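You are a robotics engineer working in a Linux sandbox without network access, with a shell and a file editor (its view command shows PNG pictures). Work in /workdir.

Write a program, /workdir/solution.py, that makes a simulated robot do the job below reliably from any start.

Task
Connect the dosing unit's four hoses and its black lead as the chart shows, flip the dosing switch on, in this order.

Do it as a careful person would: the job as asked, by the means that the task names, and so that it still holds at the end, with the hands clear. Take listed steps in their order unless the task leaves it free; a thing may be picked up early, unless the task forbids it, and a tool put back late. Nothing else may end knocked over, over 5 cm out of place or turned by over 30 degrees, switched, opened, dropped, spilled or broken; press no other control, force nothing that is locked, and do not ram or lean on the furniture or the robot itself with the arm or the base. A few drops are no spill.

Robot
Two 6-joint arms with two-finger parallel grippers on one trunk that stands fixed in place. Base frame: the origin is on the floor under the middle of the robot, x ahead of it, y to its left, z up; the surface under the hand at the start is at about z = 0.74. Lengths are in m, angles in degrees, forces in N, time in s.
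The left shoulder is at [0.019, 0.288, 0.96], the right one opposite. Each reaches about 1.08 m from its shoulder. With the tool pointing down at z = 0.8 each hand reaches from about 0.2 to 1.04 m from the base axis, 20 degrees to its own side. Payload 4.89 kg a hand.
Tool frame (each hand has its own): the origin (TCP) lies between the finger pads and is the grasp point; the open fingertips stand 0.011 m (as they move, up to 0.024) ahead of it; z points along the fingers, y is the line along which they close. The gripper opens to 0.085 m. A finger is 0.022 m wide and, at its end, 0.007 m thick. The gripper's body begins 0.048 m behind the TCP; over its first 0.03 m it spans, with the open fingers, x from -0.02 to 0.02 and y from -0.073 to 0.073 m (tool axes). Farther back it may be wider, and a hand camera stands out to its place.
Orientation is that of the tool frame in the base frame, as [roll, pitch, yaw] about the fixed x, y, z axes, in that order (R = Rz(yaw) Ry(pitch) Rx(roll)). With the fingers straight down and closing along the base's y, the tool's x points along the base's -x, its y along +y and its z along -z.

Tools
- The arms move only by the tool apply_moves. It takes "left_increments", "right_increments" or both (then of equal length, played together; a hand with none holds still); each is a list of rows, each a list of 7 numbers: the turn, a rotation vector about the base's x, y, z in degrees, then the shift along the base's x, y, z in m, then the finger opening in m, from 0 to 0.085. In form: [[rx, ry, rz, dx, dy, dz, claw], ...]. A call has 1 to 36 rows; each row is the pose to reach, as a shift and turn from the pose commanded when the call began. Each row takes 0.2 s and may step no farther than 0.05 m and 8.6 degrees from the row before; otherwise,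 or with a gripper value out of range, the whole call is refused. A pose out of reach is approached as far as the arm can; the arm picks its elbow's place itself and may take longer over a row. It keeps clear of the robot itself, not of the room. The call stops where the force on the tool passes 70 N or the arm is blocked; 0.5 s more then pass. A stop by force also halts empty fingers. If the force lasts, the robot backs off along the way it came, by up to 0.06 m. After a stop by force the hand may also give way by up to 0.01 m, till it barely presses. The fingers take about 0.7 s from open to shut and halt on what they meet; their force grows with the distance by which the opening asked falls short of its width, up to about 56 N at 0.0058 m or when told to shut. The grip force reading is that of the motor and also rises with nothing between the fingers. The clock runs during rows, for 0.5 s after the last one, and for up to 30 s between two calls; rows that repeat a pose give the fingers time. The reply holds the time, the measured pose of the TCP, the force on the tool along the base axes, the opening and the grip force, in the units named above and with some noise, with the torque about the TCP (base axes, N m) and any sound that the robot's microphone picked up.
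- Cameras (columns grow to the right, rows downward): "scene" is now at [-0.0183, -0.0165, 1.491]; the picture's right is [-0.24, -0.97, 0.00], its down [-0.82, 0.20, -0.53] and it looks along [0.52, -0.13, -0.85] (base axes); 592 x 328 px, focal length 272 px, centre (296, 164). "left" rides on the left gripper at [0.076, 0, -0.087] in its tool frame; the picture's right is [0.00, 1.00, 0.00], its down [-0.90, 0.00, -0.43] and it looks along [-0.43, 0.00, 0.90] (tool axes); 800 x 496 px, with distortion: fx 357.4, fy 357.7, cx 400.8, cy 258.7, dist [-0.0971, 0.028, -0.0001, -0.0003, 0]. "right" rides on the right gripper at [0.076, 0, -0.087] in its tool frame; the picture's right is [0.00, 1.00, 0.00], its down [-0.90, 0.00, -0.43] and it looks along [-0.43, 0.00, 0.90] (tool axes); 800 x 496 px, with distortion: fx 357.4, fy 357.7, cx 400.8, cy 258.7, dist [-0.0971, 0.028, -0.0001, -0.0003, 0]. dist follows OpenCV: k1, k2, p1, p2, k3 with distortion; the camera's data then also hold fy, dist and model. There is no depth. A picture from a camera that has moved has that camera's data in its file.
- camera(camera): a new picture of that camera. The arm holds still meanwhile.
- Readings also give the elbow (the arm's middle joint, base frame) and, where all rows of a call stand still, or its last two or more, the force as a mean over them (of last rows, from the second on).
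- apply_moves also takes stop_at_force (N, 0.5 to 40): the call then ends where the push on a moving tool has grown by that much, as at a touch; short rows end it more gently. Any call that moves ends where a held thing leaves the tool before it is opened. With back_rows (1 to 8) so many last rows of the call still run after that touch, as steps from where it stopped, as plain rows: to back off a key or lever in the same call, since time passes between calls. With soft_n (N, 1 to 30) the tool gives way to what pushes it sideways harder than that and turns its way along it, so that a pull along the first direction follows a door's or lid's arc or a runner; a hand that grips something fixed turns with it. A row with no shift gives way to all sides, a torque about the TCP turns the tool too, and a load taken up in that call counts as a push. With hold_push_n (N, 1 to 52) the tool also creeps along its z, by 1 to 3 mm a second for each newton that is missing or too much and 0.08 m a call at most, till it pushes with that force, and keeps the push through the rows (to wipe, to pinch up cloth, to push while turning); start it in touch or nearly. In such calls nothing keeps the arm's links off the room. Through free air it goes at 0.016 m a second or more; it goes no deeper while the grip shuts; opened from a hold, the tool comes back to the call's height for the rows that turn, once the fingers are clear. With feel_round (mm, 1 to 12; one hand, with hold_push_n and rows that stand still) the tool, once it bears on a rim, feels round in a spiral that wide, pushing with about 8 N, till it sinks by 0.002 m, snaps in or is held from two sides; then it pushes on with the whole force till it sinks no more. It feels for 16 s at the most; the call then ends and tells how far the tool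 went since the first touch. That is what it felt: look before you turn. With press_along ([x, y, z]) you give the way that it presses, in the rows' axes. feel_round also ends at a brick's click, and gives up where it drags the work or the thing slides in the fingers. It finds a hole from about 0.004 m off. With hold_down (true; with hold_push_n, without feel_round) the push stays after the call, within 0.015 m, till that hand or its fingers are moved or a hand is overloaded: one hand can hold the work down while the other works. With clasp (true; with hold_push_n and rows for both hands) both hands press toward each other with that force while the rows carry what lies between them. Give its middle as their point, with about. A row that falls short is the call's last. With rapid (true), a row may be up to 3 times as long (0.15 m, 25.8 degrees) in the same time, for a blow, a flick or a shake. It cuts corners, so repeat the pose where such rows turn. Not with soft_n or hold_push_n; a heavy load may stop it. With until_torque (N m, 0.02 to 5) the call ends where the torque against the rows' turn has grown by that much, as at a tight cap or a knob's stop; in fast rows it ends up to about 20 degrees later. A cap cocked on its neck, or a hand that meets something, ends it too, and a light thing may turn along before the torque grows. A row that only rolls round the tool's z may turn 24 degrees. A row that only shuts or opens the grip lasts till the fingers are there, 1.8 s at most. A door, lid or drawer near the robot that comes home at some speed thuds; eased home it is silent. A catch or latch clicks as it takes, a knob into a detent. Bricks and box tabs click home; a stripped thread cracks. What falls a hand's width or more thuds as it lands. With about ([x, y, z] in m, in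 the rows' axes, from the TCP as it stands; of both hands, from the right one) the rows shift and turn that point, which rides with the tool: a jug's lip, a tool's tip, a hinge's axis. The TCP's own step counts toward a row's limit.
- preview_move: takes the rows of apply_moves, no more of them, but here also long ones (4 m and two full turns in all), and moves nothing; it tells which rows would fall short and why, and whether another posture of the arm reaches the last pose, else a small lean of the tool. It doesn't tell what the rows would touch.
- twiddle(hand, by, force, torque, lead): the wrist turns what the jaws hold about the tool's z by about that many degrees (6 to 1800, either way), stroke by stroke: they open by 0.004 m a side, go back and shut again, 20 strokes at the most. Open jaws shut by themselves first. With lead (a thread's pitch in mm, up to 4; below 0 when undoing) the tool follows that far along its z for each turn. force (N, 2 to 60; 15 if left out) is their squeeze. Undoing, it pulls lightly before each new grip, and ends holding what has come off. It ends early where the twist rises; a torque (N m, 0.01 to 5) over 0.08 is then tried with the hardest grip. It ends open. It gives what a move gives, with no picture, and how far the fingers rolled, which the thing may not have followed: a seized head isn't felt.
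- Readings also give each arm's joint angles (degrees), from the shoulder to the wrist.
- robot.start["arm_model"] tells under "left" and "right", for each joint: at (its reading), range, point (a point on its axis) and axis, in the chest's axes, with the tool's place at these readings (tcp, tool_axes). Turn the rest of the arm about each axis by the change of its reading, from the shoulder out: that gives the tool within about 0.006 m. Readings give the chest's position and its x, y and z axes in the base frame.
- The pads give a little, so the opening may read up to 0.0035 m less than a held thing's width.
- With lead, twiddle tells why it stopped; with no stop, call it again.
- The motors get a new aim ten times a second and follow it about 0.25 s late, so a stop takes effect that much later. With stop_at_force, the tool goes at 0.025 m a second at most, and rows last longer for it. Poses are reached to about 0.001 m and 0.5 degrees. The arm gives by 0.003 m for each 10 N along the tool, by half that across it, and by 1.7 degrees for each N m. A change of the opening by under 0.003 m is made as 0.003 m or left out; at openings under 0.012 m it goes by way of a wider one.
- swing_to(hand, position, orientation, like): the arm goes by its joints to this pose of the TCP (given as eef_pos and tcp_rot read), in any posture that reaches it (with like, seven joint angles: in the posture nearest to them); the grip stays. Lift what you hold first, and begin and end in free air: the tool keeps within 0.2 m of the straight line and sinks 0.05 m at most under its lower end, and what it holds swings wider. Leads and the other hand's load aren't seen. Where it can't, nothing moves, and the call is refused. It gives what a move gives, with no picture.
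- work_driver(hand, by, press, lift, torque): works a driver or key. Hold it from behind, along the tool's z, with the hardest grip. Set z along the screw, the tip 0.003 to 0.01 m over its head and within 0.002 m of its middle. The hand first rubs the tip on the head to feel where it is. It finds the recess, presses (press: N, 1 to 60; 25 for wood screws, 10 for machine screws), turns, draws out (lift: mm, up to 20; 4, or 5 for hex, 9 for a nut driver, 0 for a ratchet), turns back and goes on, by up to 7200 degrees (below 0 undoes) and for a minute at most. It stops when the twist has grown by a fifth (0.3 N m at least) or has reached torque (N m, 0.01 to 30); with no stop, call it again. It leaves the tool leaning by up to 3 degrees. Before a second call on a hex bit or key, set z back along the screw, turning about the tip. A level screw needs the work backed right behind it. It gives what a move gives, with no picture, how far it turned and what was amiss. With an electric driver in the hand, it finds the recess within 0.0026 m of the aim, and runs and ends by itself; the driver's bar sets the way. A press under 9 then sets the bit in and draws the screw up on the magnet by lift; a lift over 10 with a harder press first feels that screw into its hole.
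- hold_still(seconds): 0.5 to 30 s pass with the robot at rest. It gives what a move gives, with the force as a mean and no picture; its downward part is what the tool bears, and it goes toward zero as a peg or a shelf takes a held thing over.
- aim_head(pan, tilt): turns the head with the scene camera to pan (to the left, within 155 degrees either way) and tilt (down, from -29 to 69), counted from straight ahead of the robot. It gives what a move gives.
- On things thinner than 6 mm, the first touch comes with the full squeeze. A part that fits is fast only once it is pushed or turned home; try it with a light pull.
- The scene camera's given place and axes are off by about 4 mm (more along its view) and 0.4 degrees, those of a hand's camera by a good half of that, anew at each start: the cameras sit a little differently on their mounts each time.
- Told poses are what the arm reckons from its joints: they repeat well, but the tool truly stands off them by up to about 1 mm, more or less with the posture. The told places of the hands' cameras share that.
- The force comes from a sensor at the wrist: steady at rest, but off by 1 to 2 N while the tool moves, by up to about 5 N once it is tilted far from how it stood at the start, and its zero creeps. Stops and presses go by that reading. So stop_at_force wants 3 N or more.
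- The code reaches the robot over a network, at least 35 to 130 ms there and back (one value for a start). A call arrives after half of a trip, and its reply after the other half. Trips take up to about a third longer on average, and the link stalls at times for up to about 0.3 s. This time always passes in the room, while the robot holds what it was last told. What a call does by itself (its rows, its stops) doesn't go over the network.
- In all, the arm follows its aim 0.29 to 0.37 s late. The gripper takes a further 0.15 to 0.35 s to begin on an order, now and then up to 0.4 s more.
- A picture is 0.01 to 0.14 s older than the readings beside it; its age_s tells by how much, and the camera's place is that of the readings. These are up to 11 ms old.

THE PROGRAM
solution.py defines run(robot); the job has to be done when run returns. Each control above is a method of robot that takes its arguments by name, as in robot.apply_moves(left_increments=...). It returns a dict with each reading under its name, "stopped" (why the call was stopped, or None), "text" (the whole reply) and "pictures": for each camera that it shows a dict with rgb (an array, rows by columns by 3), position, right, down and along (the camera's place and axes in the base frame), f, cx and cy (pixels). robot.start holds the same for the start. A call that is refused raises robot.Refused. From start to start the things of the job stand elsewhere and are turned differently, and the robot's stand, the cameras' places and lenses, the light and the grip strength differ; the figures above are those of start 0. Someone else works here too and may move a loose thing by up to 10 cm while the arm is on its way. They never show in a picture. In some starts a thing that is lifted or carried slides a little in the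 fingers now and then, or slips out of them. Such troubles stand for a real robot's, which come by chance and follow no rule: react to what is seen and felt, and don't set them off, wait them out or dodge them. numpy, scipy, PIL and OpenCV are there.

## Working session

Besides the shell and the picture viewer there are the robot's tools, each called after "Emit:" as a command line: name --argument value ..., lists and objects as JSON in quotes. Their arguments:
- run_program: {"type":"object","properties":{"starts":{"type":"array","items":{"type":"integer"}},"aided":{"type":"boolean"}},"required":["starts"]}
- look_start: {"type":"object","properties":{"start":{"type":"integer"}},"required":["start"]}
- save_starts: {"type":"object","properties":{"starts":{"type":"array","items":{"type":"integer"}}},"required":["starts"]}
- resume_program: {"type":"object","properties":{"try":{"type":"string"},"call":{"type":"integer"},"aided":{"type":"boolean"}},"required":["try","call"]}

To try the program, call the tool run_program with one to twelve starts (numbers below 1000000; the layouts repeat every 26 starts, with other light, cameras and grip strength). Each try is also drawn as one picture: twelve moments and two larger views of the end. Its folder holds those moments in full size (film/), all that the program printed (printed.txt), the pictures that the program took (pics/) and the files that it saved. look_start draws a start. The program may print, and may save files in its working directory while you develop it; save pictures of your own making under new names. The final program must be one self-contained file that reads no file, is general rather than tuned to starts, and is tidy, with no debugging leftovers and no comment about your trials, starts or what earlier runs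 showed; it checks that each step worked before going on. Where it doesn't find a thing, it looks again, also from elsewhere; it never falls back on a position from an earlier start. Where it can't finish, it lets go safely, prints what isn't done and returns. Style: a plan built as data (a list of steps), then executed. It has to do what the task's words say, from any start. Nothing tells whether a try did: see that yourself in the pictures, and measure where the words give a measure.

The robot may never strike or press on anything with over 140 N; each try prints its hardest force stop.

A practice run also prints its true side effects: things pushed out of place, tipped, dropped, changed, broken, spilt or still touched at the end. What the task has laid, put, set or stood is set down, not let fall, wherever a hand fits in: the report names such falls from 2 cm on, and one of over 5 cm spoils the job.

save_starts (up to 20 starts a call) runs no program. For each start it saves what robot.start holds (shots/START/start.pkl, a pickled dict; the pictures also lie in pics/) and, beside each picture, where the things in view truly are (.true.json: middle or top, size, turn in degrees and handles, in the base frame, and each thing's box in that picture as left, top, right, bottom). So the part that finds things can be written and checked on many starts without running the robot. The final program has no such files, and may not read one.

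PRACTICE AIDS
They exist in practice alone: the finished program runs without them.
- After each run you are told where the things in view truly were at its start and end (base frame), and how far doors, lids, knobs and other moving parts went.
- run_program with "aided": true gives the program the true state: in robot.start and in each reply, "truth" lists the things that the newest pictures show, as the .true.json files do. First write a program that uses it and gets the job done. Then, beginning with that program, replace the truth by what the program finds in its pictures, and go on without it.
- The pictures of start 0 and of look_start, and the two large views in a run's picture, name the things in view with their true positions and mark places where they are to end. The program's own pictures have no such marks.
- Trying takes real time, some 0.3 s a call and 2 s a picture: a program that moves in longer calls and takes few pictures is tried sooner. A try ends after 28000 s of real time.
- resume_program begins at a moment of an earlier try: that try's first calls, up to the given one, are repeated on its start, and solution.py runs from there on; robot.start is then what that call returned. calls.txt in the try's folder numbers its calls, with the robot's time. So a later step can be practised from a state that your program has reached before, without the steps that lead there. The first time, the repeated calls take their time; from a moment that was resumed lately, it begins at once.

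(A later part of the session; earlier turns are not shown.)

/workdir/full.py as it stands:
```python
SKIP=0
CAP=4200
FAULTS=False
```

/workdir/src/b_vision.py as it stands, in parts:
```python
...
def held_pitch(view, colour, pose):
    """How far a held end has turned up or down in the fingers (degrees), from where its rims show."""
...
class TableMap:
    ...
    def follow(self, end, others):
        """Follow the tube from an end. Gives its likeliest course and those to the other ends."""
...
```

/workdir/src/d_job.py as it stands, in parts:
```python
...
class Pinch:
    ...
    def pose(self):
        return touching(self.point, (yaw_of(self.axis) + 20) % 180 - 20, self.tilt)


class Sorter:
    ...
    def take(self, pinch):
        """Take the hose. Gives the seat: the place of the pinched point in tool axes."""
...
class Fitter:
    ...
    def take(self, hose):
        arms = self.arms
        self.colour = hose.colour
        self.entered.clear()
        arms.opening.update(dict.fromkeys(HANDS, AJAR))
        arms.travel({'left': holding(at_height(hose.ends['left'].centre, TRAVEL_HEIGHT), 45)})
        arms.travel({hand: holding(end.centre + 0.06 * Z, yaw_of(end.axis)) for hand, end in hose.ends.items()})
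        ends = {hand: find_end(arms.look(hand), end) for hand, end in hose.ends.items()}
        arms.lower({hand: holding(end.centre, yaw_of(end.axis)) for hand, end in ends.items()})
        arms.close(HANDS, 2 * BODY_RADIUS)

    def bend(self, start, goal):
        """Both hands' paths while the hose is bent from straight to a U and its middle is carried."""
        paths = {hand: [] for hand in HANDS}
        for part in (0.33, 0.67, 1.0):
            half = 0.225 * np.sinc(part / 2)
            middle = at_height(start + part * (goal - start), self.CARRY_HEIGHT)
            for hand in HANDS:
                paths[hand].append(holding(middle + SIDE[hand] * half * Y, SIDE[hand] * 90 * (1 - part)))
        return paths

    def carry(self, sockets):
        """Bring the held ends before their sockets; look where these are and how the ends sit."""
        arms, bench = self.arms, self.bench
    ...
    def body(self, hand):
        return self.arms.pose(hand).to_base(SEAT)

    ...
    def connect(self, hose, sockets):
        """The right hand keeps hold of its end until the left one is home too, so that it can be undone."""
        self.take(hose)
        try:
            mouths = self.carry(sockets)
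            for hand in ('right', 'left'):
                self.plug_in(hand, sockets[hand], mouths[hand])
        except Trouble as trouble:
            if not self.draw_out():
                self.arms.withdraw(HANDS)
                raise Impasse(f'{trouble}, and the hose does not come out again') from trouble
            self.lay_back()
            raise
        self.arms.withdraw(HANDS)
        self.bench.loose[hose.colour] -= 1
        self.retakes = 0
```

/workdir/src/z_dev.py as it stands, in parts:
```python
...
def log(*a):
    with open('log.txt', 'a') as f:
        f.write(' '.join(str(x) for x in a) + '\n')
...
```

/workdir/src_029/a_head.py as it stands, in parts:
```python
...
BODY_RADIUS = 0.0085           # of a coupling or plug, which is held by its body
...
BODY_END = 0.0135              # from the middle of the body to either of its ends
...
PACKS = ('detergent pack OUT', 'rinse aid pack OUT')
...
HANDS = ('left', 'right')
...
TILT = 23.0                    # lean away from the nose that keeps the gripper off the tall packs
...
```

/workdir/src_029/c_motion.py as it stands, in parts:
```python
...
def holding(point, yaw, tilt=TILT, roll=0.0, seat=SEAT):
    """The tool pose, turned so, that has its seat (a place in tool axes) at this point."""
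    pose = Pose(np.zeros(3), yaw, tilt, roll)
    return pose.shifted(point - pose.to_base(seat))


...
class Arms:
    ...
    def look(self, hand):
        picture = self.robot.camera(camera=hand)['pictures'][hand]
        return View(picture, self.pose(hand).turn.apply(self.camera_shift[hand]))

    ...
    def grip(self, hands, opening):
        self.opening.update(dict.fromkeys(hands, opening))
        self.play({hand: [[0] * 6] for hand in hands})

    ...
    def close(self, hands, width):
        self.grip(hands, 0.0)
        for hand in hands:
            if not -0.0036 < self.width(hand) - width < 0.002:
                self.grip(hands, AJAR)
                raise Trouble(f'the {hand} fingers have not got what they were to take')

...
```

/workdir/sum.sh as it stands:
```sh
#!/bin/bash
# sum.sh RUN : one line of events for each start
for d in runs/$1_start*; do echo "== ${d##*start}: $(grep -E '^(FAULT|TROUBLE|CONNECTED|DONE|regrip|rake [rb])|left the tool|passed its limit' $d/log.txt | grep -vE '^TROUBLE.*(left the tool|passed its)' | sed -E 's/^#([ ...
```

```bash
cd /workdir && python3 - <<'EOF'
p='src/d_job.py'; s=open(p).read()
def rep(a,b):
    global s
    assert s.count(a)==1,(a,s.count(a)); s=s.replace(a,b)
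rep("""        arms.close(HANDS, 2 * BODY_RADIUS)

    def bend(""","""        arms.close(HANDS, 2 * BODY_RADIUS)

    def square_up(self, hand):
        \"\"\"If an end lies with its nose up, take it anew with the hand leaned to match.\"\"\"
        arms = self.arms
        rise = min(-held_pitch(arms.look(hand), self.colour, arms.pose(hand)) - 2, 7)
        log('rise', rise)
        if rise > 2:
            middle = self.body(hand) + BODY_END * np.radians(rise) * Z
            arms.grip([hand], 0.024)
            arms.follow({hand: [holding(middle, arms.pose(hand).yaw, TILT + rise)]})
            arms.close(HANDS, 2 * BODY_RADIUS)

    def bend(""")
rep("""        self.take(hose)
        try:
""","""        self.take(hose)
        if sockets['left'] in PACKS:
            self.square_up('left')
        try:
""")
open(p,'w').write(s)
EOF
./build.sh full.py
```

```text
1511 solution.py
```

Emit:
run_program --starts '[76,86,87,88,89,90,91,92,93,94,95,96]'

```text
start 76: the program ran to its end; ended at 1135 s after 563 calls; force stops 0; side effects: none; picture: runs/038_start76/film.png
truly, at the start (base frame, m): red hose middle [0.495, 0.088, 0.747]; red coupling middle [0.494, 0.321, 0.749], turned 179.0 degrees; red coupling middle [0.525, -0.143, 0.748], turned 9.0 degrees; blue hose middle [0.488, 0.17, 0.744]; blue coupling middle [0.416, 0.392, 0.748], turned 25.0 degrees; blue coupling middle [0.543, -0.057, 0.748], turned 13.0 degrees; red hose middle [0.362, 0.115, 0.744]; red coupling middle [0.333, 0.347, 0.748], turned 8.0 degrees; red coupling middle [0.393, -0.116, 0.748], turned -173.0 degrees; blue hose middle [0.482, -0.049, 0.744]; blue coupling middle [0.463, 0.183, 0.748], turned 6.0 degrees; blue coupling middle [0.506, -0.282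, 0.748], turned -173.0 degrees; black lead middle [0.325, 0.011, 0.744]; black plug middle [0.324, 0.253, 0.748], turned -180.0 degrees; black plug middle [0.325, -0.23, 0.748], turned 0.0 degrees; dosing switch middle [0.616, -0.064, 0.857], turned to 0.0 degrees (shut 0.0, open 90.0)
truly, at the end (base frame, m): red hose middle [0.429, 0.25, 0.765]; red coupling middle [0.544, 0.345, 0.785], turned -89.0 degrees; red coupling middle [0.543, 0.145, 0.785], turned -91.0 degrees; blue hose middle [0.43, 0.143, 0.764]; blue coupling middle [0.544, 0.244, 0.784], turned -86.0 degrees; blue coupling middle [0.543, 0.04, 0.785], turned -91.0 degrees; red hose middle [0.437, -0.03, 0.761]; red coupling middle [0.543, 0.097, 0.785], turned -86.0 degrees; red coupling middle [0.543, -0.155, 0.785], turned -93.0 degrees; blue hose middle [0.429, -0.106, 0.762]; blue coupling middle [0.543, -0.008, 0.785], turned -87.0 degrees; blue coupling middle [0.543, -0.21, 0.785], turned -94.0 degrees; black lead middle [0.429, -0.167, 0.763]; black plug middle [0.551, -0.064, 0.785], turned -89.0 degrees; black plug middle [0.551, -0.265, 0.785], turned -93.0 degrees; dosing switch middle [0.615, -0.063, 0.857], turned to 89.7 degrees (shut 0.0, open 90.0)
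truly, parts that move: dosing switch turns from 0 (shut) to 90 (open) degrees: 0 at the start, 0 to 89.7 on the way, 89.7 at the end
The hoses and the lead are connected and the dosing switch is on.

start 86: the program ran to its end; ended at 860 s after 480 calls; force stops 0; side effects: none; picture: runs/038_start86/film.png
truly, at the start (base frame, m): red hose middle [0.537, 0.131, 0.745]; red coupling middle [0.516, 0.363, 0.748], turned -177.0 degrees; red coupling middle [0.582, -0.098, 0.749], turned 6.0 degrees; blue hose middle [0.555, 0.009, 0.744]; blue coupling middle [0.564, 0.243, 0.748], turned -1.0 degrees; blue coupling middle [0.544, -0.224, 0.748], turned 2.0 degrees; red hose middle [0.431, 0.046, 0.744]; red coupling middle [0.426, 0.279, 0.748], turned 2.0 degrees; red coupling middle [0.438, -0.188, 0.748], turned -179.0 degrees; blue hose middle [0.471, -0.105, 0.744]; blue coupling middle [0.504, 0.126, 0.748], turned -8.0 degrees; blue coupling middle [0.438, -0.336, 0.748], turned 171.0 degrees; black lead middle [0.379, -0.057, 0.744]; black plug middle [0.386, 0.185, 0.748], turned 178.0 degrees; black plug middle [0.371, -0.298, 0.748], turned -2.0 degrees; dosing switch middle [0.666, -0.114, 0.857], turned to 0.0 degrees (shut 0.0, open 90.0)
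truly, at the end (base frame, m): red hose middle [0.479, 0.201, 0.765]; red coupling middle [0.594, 0.295, 0.785], turned 91.0 degrees; red coupling middle [0.593, 0.095, 0.785], turned -106.0 degrees; blue hose middle [0.481, 0.091, 0.762]; blue coupling middle [0.594, 0.194, 0.784], turned 76.0 degrees; blue coupling middle [0.593, -0.01, 0.785], turned 99.0 degrees; red hose middle [0.486, -0.081, 0.761]; red coupling middle [0.593, 0.047, 0.784], turned 27.0 degrees; red coupling middle [0.593, -0.205, 0.785], turned -95.0 degrees; blue hose middle [0.479, -0.153, 0.761]; blue coupling middle [0.592, -0.058, 0.784], turned 73.0 degrees; blue coupling middle [0.593, -0.26, 0.784], turned -94.0 degrees; black lead middle [0.48, -0.215, 0.764]; black plug middle [0.601, -0.114, 0.785], turned 87.0 degrees; black plug middle [0.601, -0.315, 0.785], turned 90.0 degrees; dosing switch middle [0.665, -0.113, 0.857], turned to 90.0 degrees (shut 0.0, open 90.0)
truly, parts that move: dosing switch turns from 0 (shut) to 90 (open) degrees: 0 at the start, 0 to 90 on the way, 90 at the end
The hoses and the lead are connected and the dosing switch is on.

start 87: the program ran to its end; ended at 926 s after 479 calls; force stops 0; side effects: none; picture: runs/038_start87/film.png
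truly, at the start (base frame, m): red hose middle [0.498, 0.072, 0.747]; red coupling middle [0.52, 0.304, 0.749], turned -18.0 degrees; red coupling middle [0.467, -0.159, 0.749], turned -179.0 degrees; blue hose middle [0.517, 0.145, 0.744]; blue coupling middle [0.499, 0.378, 0.748], turned 6.0 degrees; blue coupling middle [0.53, -0.088, 0.748], turned 175.0 degrees; red hose middle [0.373, 0.023, 0.744]; red coupling middle [0.378, 0.256, 0.748], turned -1.0 degrees; red coupling middle [0.384, -0.209, 0.748], turned -174.0 degrees; blue hose middle [0.479, -0.004, 0.744]; blue coupling middle [0.458, 0.228, 0.748], turned 5.0 degrees; blue coupling middle [0.501, -0.237, 0.748], turned -176.0 degrees; black lead middle [0.347, -0.05, 0.744]; black plug middle [0.333, 0.191, 0.748], turned -177.0 degrees; black plug middle [0.361, -0.291, 0.748], turned 6.0 degrees; dosing switch middle [0.616, -0.064, 0.857], turned to 0.0 degrees (shut 0.0, open 90.0)
truly, at the end (base frame, m): red hose middle [0.437, -0.024, 0.762]; red coupling middle [0.543, 0.097, 0.785], turned -42.0 degrees; red coupling middle [0.543, -0.155, 0.785], turned -95.0 degrees; blue hose middle [0.43, -0.11, 0.761]; blue coupling middle [0.543, -0.008, 0.784], turned -78.0 degrees; blue coupling middle [0.543, -0.21, 0.784], turned -104.0 degrees; red hose middle [0.429, 0.242, 0.764]; red coupling middle [0.544, 0.345, 0.784], turned 70.0 degrees; red coupling middle [0.543, 0.145, 0.785], turned -89.0 degrees; blue hose middle [0.43, 0.147, 0.762]; blue coupling middle [0.544, 0.244, 0.784], turned 78.0 degrees; blue coupling middle [0.543, 0.04, 0.785], turned -92.0 degrees; black lead middle [0.43, -0.165, 0.764]; black plug middle [0.551, -0.064, 0.785], turned 87.0 degrees; black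 plug middle [0.551, -0.265, 0.785], turned 67.0 degrees; dosing switch middle [0.615, -0.063, 0.857], turned to 90.0 degrees (shut 0.0, open 90.0)
truly, parts that move: dosing switch turns from 0 (shut) to 90 (open) degrees: 0 at the start, 0 to 90 on the way, 90 at the end
The hoses and the lead are connected and the dosing switch is on.

start 88: the program ran to its end; ended at 815 s after 450 calls; force stops 0; side effects: none; picture: runs/038_start88/film.png
truly, at the start (base frame, m): red hose middle [0.387, 0.008, 0.744]; red coupling middle [0.386, 0.242, 0.748], turned 0.0 degrees; red coupling middle [0.376, -0.225, 0.748], turned 175.0 degrees; blue hose middle [0.351, 0.107, 0.745]; blue coupling middle [0.353, 0.34, 0.748], turned 1.0 degrees; blue coupling middle [0.324, -0.124, 0.749], turned 173.0 degrees; red hose middle [0.335, -0.107, 0.744]; red coupling middle [0.313, 0.125, 0.748], turned 7.0 degrees; red coupling middle [0.359, -0.339, 0.748], turned -175.0 degrees; blue hose middle [0.427, -0.071, 0.744]; blue coupling middle [0.397, 0.161, 0.748], turned -174.0 degrees; blue coupling middle [0.458, -0.302, 0.748], turned -174.0 degrees; black lead middle [0.254, -0.09, 0.744]; black plug middle [0.255, 0.151, 0.748], turned 180.0 degrees; black plug middle [0.253, -0.332, 0.748], turned 0.0 degrees; dosing switch middle [0.566, -0.114, 0.857], turned to 0.0 degrees (shut 0.0, open 90.0)
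truly, at the end (base frame, m): red hose middle [0.379, 0.2, 0.764]; red coupling middle [0.494, 0.295, 0.785], turned -87.0 degrees; red coupling middle [0.493, 0.095, 0.785], turned -92.0 degrees; blue hose middle [0.38, -0.16, 0.761]; blue coupling middle [0.493, -0.058, 0.784], turned -78.0 degrees; blue coupling middle [0.493, -0.26, 0.785], turned -94.0 degrees; red hose middle [0.386, -0.081, 0.761]; red coupling middle [0.493, 0.047, 0.784], turned -76.0 degrees; red coupling middle [0.493, -0.205, 0.785], turned -94.0 degrees; blue hose middle [0.38, 0.097, 0.762]; blue coupling middle [0.494, 0.194, 0.784], turned -73.0 degrees; blue coupling middle [0.493, -0.01, 0.785], turned -93.0 degrees; black lead middle [0.379, -0.216, 0.763]; black plug middle [0.501, -0.114, 0.785], turned -88.0 degrees; black plug middle [0.501, -0.315, 0.785], turned -92.0 degrees; dosing switch middle [0.565, -0.113, 0.857], turned to 89.2 degrees (shut 0.0, open 90.0)
truly, parts that move: dosing switch turns from 0 (shut) to 90 (open) degrees: 0 at the start, 0 to 89.2 on the way, 89.2 at the end
The hoses and the lead are connected and the dosing switch is on.

start 89: the program ran to its end; ended at 708 s after 409 calls; force stops 0; side effects: none; picture: runs/038_start89/film.png
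truly, at the start (base frame, m): red hose middle [0.445, 0.172, 0.745]; red coupling middle [0.448, 0.406, 0.749], turned -180.0 degrees; red coupling middle [0.426, -0.06, 0.749], turned -55.0 degrees; blue hose middle [0.422, 0.074, 0.746]; blue coupling middle [0.346, 0.296, 0.749], turned -88.0 degrees; blue coupling middle [0.489, -0.149, 0.748], turned 17.0 degrees; red hose middle [0.371, 0.11, 0.744]; red coupling middle [0.423, 0.337, 0.748], turned -15.0 degrees; red coupling middle [0.337, -0.121, 0.748], turned 172.0 degrees; blue hose middle [0.415, -0.055, 0.746]; blue coupling middle [0.477, 0.168, 0.749], turned -78.0 degrees; blue coupling middle [0.391, -0.286, 0.749], turned 178.0 degrees; black lead middle [0.263, 0.006, 0.744]; black plug middle [0.261, 0.247, 0.748], turned -180.0 degrees; black plug middle [0.264, -0.236, 0.748], turned 0.0 degrees; dosing switch middle [0.566, -0.064, 0.857], turned to 0.0 degrees (shut 0.0, open 90.0)
truly, at the end (base frame, m): red hose middle [0.379, 0.25, 0.764]; red coupling middle [0.494, 0.345, 0.785], turned -89.0 degrees; red coupling middle [0.492, 0.145, 0.785], turned -87.0 degrees; blue hose middle [0.378, -0.107, 0.767]; blue coupling middle [0.493, -0.008, 0.785], turned -114.0 degrees; blue coupling middle [0.493, -0.21, 0.785], turned 85.0 degrees; red hose middle [0.386, -0.032, 0.761]; red coupling middle [0.493, 0.097, 0.785], turned -64.0 degrees; red coupling middle [0.493, -0.155, 0.785], turned -105.0 degrees; blue hose middle [0.38, 0.145, 0.762]; blue coupling middle [0.494, 0.244, 0.784], turned -85.0 degrees; blue coupling middle [0.493, 0.04, 0.785], turned 110.0 degrees; black lead middle [0.378, -0.166, 0.765]; black plug middle [0.501, -0.064, 0.785], turned -89.0 degrees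; black plug middle [0.501, -0.265, 0.785], turned -92.0 degrees; dosing switch middle [0.565, -0.063, 0.857], turned to 89.6 degrees (shut 0.0, open 90.0)
truly, parts that move: dosing switch turns from 0 (shut) to 90 (open) degrees: 0 at the start, 0 to 89.6 on the way, 89.6 at the end
The hoses and the lead are connected and the dosing switch is on.

start 90: the program ran to its end; ended at 855 s after 487 calls; force stops 0; side effects: none; picture: runs/038_start90/film.png
truly, at the start (base frame, m): red hose middle [0.448, -0.045, 0.749]; red coupling middle [0.502, 0.182, 0.748], turned -15.0 degrees; red coupling middle [0.383, -0.27, 0.749], turned 164.0 degrees; blue hose middle [0.446, 0.078, 0.744]; blue coupling middle [0.485, 0.308, 0.748], turned -9.0 degrees; blue coupling middle [0.405, -0.152, 0.748], turned 161.0 degrees; red hose middle [0.387, -0.042, 0.744]; red coupling middle [0.428, 0.188, 0.748], turned -10.0 degrees; red coupling middle [0.346, -0.272, 0.748], turned 169.0 degrees; blue hose middle [0.467, -0.127, 0.745]; blue coupling middle [0.43, 0.104, 0.749], turned 0.0 degrees; blue coupling middle [0.487, -0.359, 0.748], turned -177.0 degrees; black lead middle [0.324, -0.122, 0.744]; black plug middle [0.335, 0.119, 0.748], turned 177.0 degrees; black plug middle [0.312, -0.363, 0.748], turned -3.0 degrees; dosing switch middle [0.616, -0.164, 0.857], turned to 0.0 degrees (shut 0.0, open 90.0)
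truly, at the end (base frame, m): red hose middle [0.429, 0.152, 0.764]; red coupling middle [0.544, 0.246, 0.785], turned 6.0 degrees; red coupling middle [0.543, 0.045, 0.785], turned -91.0 degrees; blue hose middle [0.431, 0.04, 0.763]; blue coupling middle [0.544, 0.143, 0.785], turned 73.0 degrees; blue coupling middle [0.543, -0.06, 0.785], turned -93.0 degrees; red hose middle [0.436, -0.13, 0.761]; red coupling middle [0.543, -0.003, 0.785], turned 54.0 degrees; red coupling middle [0.543, -0.255, 0.785], turned -91.0 degrees; blue hose middle [0.429, -0.205, 0.762]; blue coupling middle [0.543, -0.108, 0.785], turned -83.0 degrees; blue coupling middle [0.543, -0.31, 0.785], turned -93.0 degrees; black lead middle [0.429, -0.266, 0.763]; black plug middle [0.551, -0.164, 0.785], turned -87.0 degrees; black plug middle [0.551, -0.365, 0.785], turned -95.0 degrees; dosing switch middle [0.615, -0.163, 0.857], turned to 90.0 degrees (shut 0.0, open 90.0)
truly, parts that move: dosing switch turns from 0 (shut) to 90 (open) degrees: 0 at the start, 0 to 90 on the way, 90 at the end
The hoses and the lead are connected and the dosing switch is on.

start 91: the program ran to its end; ended at 932 s after 496 calls; force stops 0; side effects: none; picture: runs/038_start91/film.png
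truly, at the start (base frame, m): red hose middle [0.489, -0.062, 0.744]; red coupling middle [0.474, 0.171, 0.748], turned 4.0 degrees; red coupling middle [0.503, -0.295, 0.748], turned -177.0 degrees; blue hose middle [0.523, 0.033, 0.744]; blue coupling middle [0.523, 0.267, 0.748], turned 0.0 degrees; blue coupling middle [0.52, -0.2, 0.748], turned 9.0 degrees; red hose middle [0.368, -0.046, 0.744]; red coupling middle [0.319, 0.182, 0.748], turned 12.0 degrees; red coupling middle [0.417, -0.275, 0.748], turned -168.0 degrees; blue hose middle [0.463, -0.17, 0.744]; blue coupling middle [0.438, 0.062, 0.748], turned 6.0 degrees; blue coupling middle [0.489, -0.402, 0.748], turned -174.0 degrees; black lead middle [0.314, -0.189, 0.744]; black plug middle [0.321, 0.053, 0.748], turned 178.0 degrees; black plug middle [0.306, -0.43, 0.748], turned -2.0 degrees; dosing switch middle [0.616, -0.214, 0.857], turned to 0.0 degrees (shut 0.0, open 90.0)
truly, at the end (base frame, m): red hose middle [0.429, 0.101, 0.764]; red coupling middle [0.544, 0.196, 0.785], turned -86.0 degrees; red coupling middle [0.543, -0.005, 0.785], turned -93.0 degrees; blue hose middle [0.431, -0.01, 0.762]; blue coupling middle [0.544, 0.094, 0.784], turned -86.0 degrees; blue coupling middle [0.543, -0.11, 0.785], turned -96.0 degrees; red hose middle [0.436, -0.18, 0.761]; red coupling middle [0.543, -0.053, 0.785], turned -85.0 degrees; red coupling middle [0.543, -0.305, 0.785], turned -92.0 degrees; blue hose middle [0.429, -0.254, 0.762]; blue coupling middle [0.542, -0.158, 0.784], turned -17.0 degrees; blue coupling middle [0.543, -0.36, 0.785], turned -90.0 degrees; black lead middle [0.429, -0.316, 0.763]; black plug middle [0.551, -0.214, 0.785], turned -88.0 degrees; black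 plug middle [0.551, -0.415, 0.785], turned -91.0 degrees; dosing switch middle [0.615, -0.213, 0.857], turned to 90.0 degrees (shut 0.0, open 90.0)
truly, parts that move: dosing switch turns from 0 (shut) to 90 (open) degrees: 0 at the start, 0 to 90 on the way, 90 at the end
The hoses and the lead are connected and the dosing switch is on.

start 92: the program ran to its end; ended at 846 s after 479 calls; force stops 0; side effects: none; picture: runs/038_start92/film.png
truly, at the start (base frame, m): red hose middle [0.525, 0.07, 0.744]; red coupling middle [0.527, 0.303, 0.748], turned 0.0 degrees; red coupling middle [0.523, -0.164, 0.748], turned 179.0 degrees; blue hose middle [0.394, 0.03, 0.744]; blue coupling middle [0.387, 0.264, 0.748], turned 3.0 degrees; blue coupling middle [0.397, -0.203, 0.748], turned 9.0 degrees; red hose middle [0.481, -0.018, 0.744]; red coupling middle [0.455, 0.214, 0.748], turned 7.0 degrees; red coupling middle [0.507, -0.25, 0.748], turned -174.0 degrees; blue hose middle [0.449, -0.113, 0.744]; blue coupling middle [0.453, 0.12, 0.748], turned -1.0 degrees; blue coupling middle [0.446, -0.347, 0.748], turned 179.0 degrees; black lead middle [0.373, -0.06, 0.744]; black plug middle [0.364, 0.182, 0.748], turned -178.0 degrees; black plug middle [0.385, -0.301, 0.748], turned 4.0 degrees; dosing switch middle [0.616, -0.164, 0.857], turned to 0.0 degrees (shut 0.0, open 90.0)
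truly, at the end (base frame, m): red hose middle [0.429, 0.151, 0.764]; red coupling middle [0.544, 0.246, 0.785], turned -87.0 degrees; red coupling middle [0.543, 0.045, 0.785], turned -94.0 degrees; blue hose middle [0.431, 0.04, 0.763]; blue coupling middle [0.544, 0.145, 0.784], turned -85.0 degrees; blue coupling middle [0.543, -0.06, 0.785], turned -90.0 degrees; red hose middle [0.436, -0.131, 0.762]; red coupling middle [0.543, -0.003, 0.785], turned -86.0 degrees; red coupling middle [0.543, -0.255, 0.785], turned -93.0 degrees; blue hose middle [0.429, -0.204, 0.762]; blue coupling middle [0.542, -0.108, 0.784], turned 46.0 degrees; blue coupling middle [0.543, -0.31, 0.785], turned -92.0 degrees; black lead middle [0.429, -0.265, 0.763]; black plug middle [0.551, -0.164, 0.785], turned -87.0 degrees; black plug middle [0.551, -0.365, 0.785], turned -92.0 degrees; dosing switch middle [0.615, -0.163, 0.857], turned to 90.0 degrees (shut 0.0, open 90.0)
truly, parts that move: dosing switch turns from 0 (shut) to 90 (open) degrees: 0 at the start, 0 to 90 on the way, 90 at the end
The hoses and the lead are connected and the dosing switch is on.

start 93: the program ran to its end; ended at 860 s after 463 calls; force stops 0; side effects: none; picture: runs/038_start93/film.png
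truly, at the start (base frame, m): red hose middle [0.483, -0.084, 0.744]; red coupling middle [0.476, 0.15, 0.748], turned 171.0 degrees; red coupling middle [0.485, -0.317, 0.748], turned -1.0 degrees; blue hose middle [0.431, 0.057, 0.746]; blue coupling middle [0.365, 0.281, 0.748], turned -162.0 degrees; blue coupling middle [0.483, -0.171, 0.753], turned 17.0 degrees; red hose middle [0.383, -0.113, 0.744]; red coupling middle [0.402, 0.119, 0.748], turned -4.0 degrees; red coupling middle [0.366, -0.346, 0.748], turned 175.0 degrees; blue hose middle [0.47, -0.151, 0.744]; blue coupling middle [0.461, 0.082, 0.748], turned 4.0 degrees; blue coupling middle [0.472, -0.385, 0.748], turned 179.0 degrees; black lead middle [0.263, -0.136, 0.744]; black plug middle [0.263, 0.106, 0.748], turned 180.0 degrees; black plug middle [0.263, -0.377, 0.748], turned 0.0 degrees; dosing switch middle [0.566, -0.214, 0.857], turned to 0.0 degrees (shut 0.0, open 90.0)
truly, at the end (base frame, m): red hose middle [0.379, 0.091, 0.769]; red coupling middle [0.494, 0.195, 0.784], turned 94.0 degrees; red coupling middle [0.493, -0.005, 0.785], turned 90.0 degrees; blue hose middle [0.38, -0.26, 0.761]; blue coupling middle [0.493, -0.158, 0.785], turned -84.0 degrees; blue coupling middle [0.493, -0.36, 0.785], turned -90.0 degrees; red hose middle [0.386, -0.18, 0.762]; red coupling middle [0.493, -0.053, 0.785], turned -78.0 degrees; red coupling middle [0.493, -0.305, 0.785], turned -93.0 degrees; blue hose middle [0.379, -0.004, 0.762]; blue coupling middle [0.494, 0.093, 0.784], turned -86.0 degrees; blue coupling middle [0.493, -0.11, 0.785], turned -92.0 degrees; black lead middle [0.379, -0.315, 0.764]; black plug middle [0.5, -0.214, 0.785], turned 75.0 degrees; black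 plug middle [0.502, -0.415, 0.785], turned 96.0 degrees; dosing switch middle [0.565, -0.213, 0.857], turned to 89.4 degrees (shut 0.0, open 90.0)
truly, parts that move: dosing switch turns from 0 (shut) to 90 (open) degrees: 0 at the start, 0 to 89.4 on the way, 89.4 at the end
The hoses and the lead are connected and the dosing switch is on.

start 94: the program ran to its end; ended at 809 s after 456 calls; force stops 0; side effects: none; picture: runs/038_start94/film.png
truly, at the start (base frame, m): red hose middle [0.448, -0.055, 0.744]; red coupling middle [0.423, 0.177, 0.748], turned 6.0 degrees; red coupling middle [0.473, -0.287, 0.748], turned -174.0 degrees; blue hose middle [0.373, -0.008, 0.744]; blue coupling middle [0.373, 0.225, 0.748], turned -1.0 degrees; blue coupling middle [0.376, -0.242, 0.748], turned 24.0 degrees; red hose middle [0.333, -0.099, 0.744]; red coupling middle [0.316, 0.134, 0.748], turned 5.0 degrees; red coupling middle [0.35, -0.331, 0.748], turned -176.0 degrees; blue hose middle [0.403, -0.08, 0.744]; blue coupling middle [0.383, 0.153, 0.748], turned 6.0 degrees; blue coupling middle [0.422, -0.313, 0.748], turned -176.0 degrees; black lead middle [0.283, -0.127, 0.744]; black plug middle [0.276, 0.115, 0.748], turned -179.0 degrees; black plug middle [0.289, -0.368, 0.748], turned 2.0 degrees; dosing switch middle [0.566, -0.164, 0.857], turned to 0.0 degrees (shut 0.0, open 90.0)
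truly, at the end (base frame, m): red hose middle [0.379, 0.15, 0.763]; red coupling middle [0.494, 0.246, 0.784], turned -85.0 degrees; red coupling middle [0.493, 0.045, 0.785], turned -96.0 degrees; blue hose middle [0.38, -0.21, 0.761]; blue coupling middle [0.493, -0.108, 0.785], turned -74.0 degrees; blue coupling middle [0.493, -0.31, 0.785], turned -100.0 degrees; red hose middle [0.386, -0.131, 0.761]; red coupling middle [0.493, -0.003, 0.784], turned -77.0 degrees; red coupling middle [0.493, -0.255, 0.784], turned -96.0 degrees; blue hose middle [0.38, 0.047, 0.762]; blue coupling middle [0.494, 0.145, 0.785], turned -88.0 degrees; blue coupling middle [0.493, -0.06, 0.785], turned -93.0 degrees; black lead middle [0.38, -0.265, 0.762]; black plug middle [0.501, -0.164, 0.785], turned -88.0 degrees; black plug middle [0.502, -0.365, 0.785], turned -93.0 degrees; dosing switch middle [0.565, -0.163, 0.857], turned to 90.0 degrees (shut 0.0, open 90.0)
truly, parts that move: dosing switch turns from 0 (shut) to 90 (open) degrees: 0 at the start, 0 to 90 on the way, 90 at the end
The hoses and the lead are connected and the dosing switch is on.

start 95: the program ran to its end; ended at 1105 s after 555 calls; force stops 0; side effects: none; picture: runs/038_start95/film.png
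truly, at the start (base frame, m): red hose middle [0.585, 0.045, 0.744]; red coupling middle [0.578, 0.278, 0.748], turned 2.0 degrees; red coupling middle [0.591, -0.189, 0.748], turned -179.0 degrees; blue hose middle [0.513, 0.085, 0.744]; blue coupling middle [0.5, 0.318, 0.748], turned 4.0 degrees; blue coupling middle [0.525, -0.148, 0.748], turned 10.0 degrees; red hose middle [0.402, 0.089, 0.746]; red coupling middle [0.412, 0.322, 0.748], turned -2.0 degrees; red coupling middle [0.401, -0.145, 0.748], turned -179.0 degrees; blue hose middle [0.502, -0.041, 0.744]; blue coupling middle [0.488, 0.192, 0.748], turned 4.0 degrees; blue coupling middle [0.516, -0.274, 0.748], turned -177.0 degrees; black lead middle [0.421, -0.048, 0.744]; black plug middle [0.385, 0.191, 0.748], turned -171.0 degrees; black plug middle [0.456, -0.287, 0.748], turned 9.0 degrees; dosing switch middle [0.666, -0.114, 0.857], turned to 0.0 degrees (shut 0.0, open 90.0)
truly, at the end (base frame, m): red hose middle [0.48, 0.202, 0.765]; red coupling middle [0.594, 0.296, 0.785], turned 84.0 degrees; red coupling middle [0.593, 0.095, 0.785], turned -91.0 degrees; blue hose middle [0.481, 0.091, 0.762]; blue coupling middle [0.594, 0.195, 0.785], turned 77.0 degrees; blue coupling middle [0.593, -0.01, 0.784], turned 104.0 degrees; red hose middle [0.487, -0.082, 0.761]; red coupling middle [0.593, 0.047, 0.784], turned 75.0 degrees; red coupling middle [0.593, -0.205, 0.784], turned 100.0 degrees; blue hose middle [0.479, -0.155, 0.761]; blue coupling middle [0.593, -0.058, 0.784], turned -74.0 degrees; blue coupling middle [0.593, -0.26, 0.785], turned -97.0 degrees; black lead middle [0.48, -0.215, 0.764]; black plug middle [0.601, -0.114, 0.785], turned 87.0 degrees; black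 plug middle [0.601, -0.315, 0.785], turned 104.0 degrees; dosing switch middle [0.665, -0.113, 0.857], turned to 90.0 degrees (shut 0.0, open 90.0)
truly, parts that move: dosing switch turns from 0 (shut) to 90 (open) degrees: 0 at the start, 0 to 90 on the way, 90 at the end
The hoses and the lead are connected and the dosing switch is on.

start 96: the program ran to its end; ended at 804 s after 450 calls; force stops 0; side effects: none; picture: runs/038_start96/film.png
truly, at the start (base frame, m): red hose middle [0.582, 0.078, 0.744]; red coupling middle [0.578, 0.311, 0.748], turned 1.0 degrees; red coupling middle [0.586, -0.156, 0.748], turned -180.0 degrees; blue hose middle [0.432, 0.168, 0.744]; blue coupling middle [0.429, 0.401, 0.748], turned 1.0 degrees; blue coupling middle [0.433, -0.066, 0.748], turned 8.0 degrees; red hose middle [0.413, 0.048, 0.744]; red coupling middle [0.418, 0.282, 0.748], turned -1.0 degrees; red coupling middle [0.41, -0.185, 0.748], turned 178.0 degrees; blue hose middle [0.544, -0.075, 0.745]; blue coupling middle [0.591, 0.154, 0.749], turned -23.0 degrees; blue coupling middle [0.497, -0.304, 0.748], turned 169.0 degrees; black lead middle [0.361, 0.046, 0.744]; black plug middle [0.361, 0.288, 0.748], turned 180.0 degrees; black plug middle [0.361, -0.195, 0.748], turned 0.0 degrees; dosing switch middle [0.666, -0.064, 0.857], turned to 0.0 degrees (shut 0.0, open 90.0)
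truly, at the end (base frame, m): red hose middle [0.478, 0.249, 0.765]; red coupling middle [0.594, 0.345, 0.784], turned -81.0 degrees; red coupling middle [0.593, 0.145, 0.785], turned -159.0 degrees; blue hose middle [0.48, -0.11, 0.762]; blue coupling middle [0.592, -0.008, 0.785], turned 80.0 degrees; blue coupling middle [0.593, -0.21, 0.785], turned -96.0 degrees; red hose middle [0.486, -0.029, 0.761]; red coupling middle [0.593, 0.097, 0.784], turned 70.0 degrees; red coupling middle [0.593, -0.155, 0.785], turned -93.0 degrees; blue hose middle [0.48, 0.138, 0.767]; blue coupling middle [0.594, 0.245, 0.785], turned -112.0 degrees; blue coupling middle [0.593, 0.04, 0.785], turned 88.0 degrees; black lead middle [0.48, -0.165, 0.764]; black plug middle [0.6, -0.064, 0.785], turned 87.0 degrees; black plug middle [0.601, -0.265, 0.785], turned -82.0 degrees; dosing switch middle [0.665, -0.063, 0.857], turned to 90.0 degrees (shut 0.0, open 90.0)
truly, parts that move: dosing switch turns from 0 (shut) to 90 (open) degrees: 0 at the start, 0 to 90 on the way, 90 at the end
The hoses and the lead are connected and the dosing switch is on.
```

```bash
cd /workdir && ./sum.sh 038 200 | head -120; wc -l src/*.py; cat build.sh
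```

```text
== 76: rake;2 T(something is in the way );5 OK;DONE 563 1135.1 1693 168;
== 86: rake;3 OK;regrip 0.0048;2 OK;DONE 480 860.4 1309 81;
== 87: rake;OK;SLIP#183;T(left hand did not get wh);4 OK;DONE 479 925.8 1367 88;
== 88: 5 OK;DONE 450 814.6 1234 77;
== 89: T(something is in the way );5 OK;DONE 409 708.3 1111 73;
== 90: 2 OK;T(something is in the way );regrip 0.0096;3 OK;DONE 487 855.2 1302 77;
== 91: OK;SLIP#180;T(left hand did not get wh);SLIP#201;T(left hand did not get wh);4 OK;DONE 496 932.2 1359 85;
== 92: SLIP#110;T(left hand did not get wh);5 OK;DONE 479 846.1 1267 74;
== 93: rake;5 OK;DONE 463 860.1 1272 81;
== 94: 5 OK;DONE 456 809.0 1218 74;
== 95: rake;4 OK;SLIP#393;T(left hand did not get wh);2 T(something is in the way );T(a black hose is no longe);SLIP#475;T(left hand did not get wh);OK;DONE 555 1105.0 1573 113;
== 96: rake;5 OK;DONE 450 803.6 1192 82;
   83 src/a_head.py
  470 src/b_vision.py
  192 src/c_motion.py
  586 src/d_job.py
  119 src/e_plan.py
   58 src/z_dev.py
 1508 total
#!/bin/bash
cd /workdir; cat src/[a-y]_*.py src/z_dev.py $1 > solution.py; python3 -m py_compile solution.py && wc -l solution.py
```

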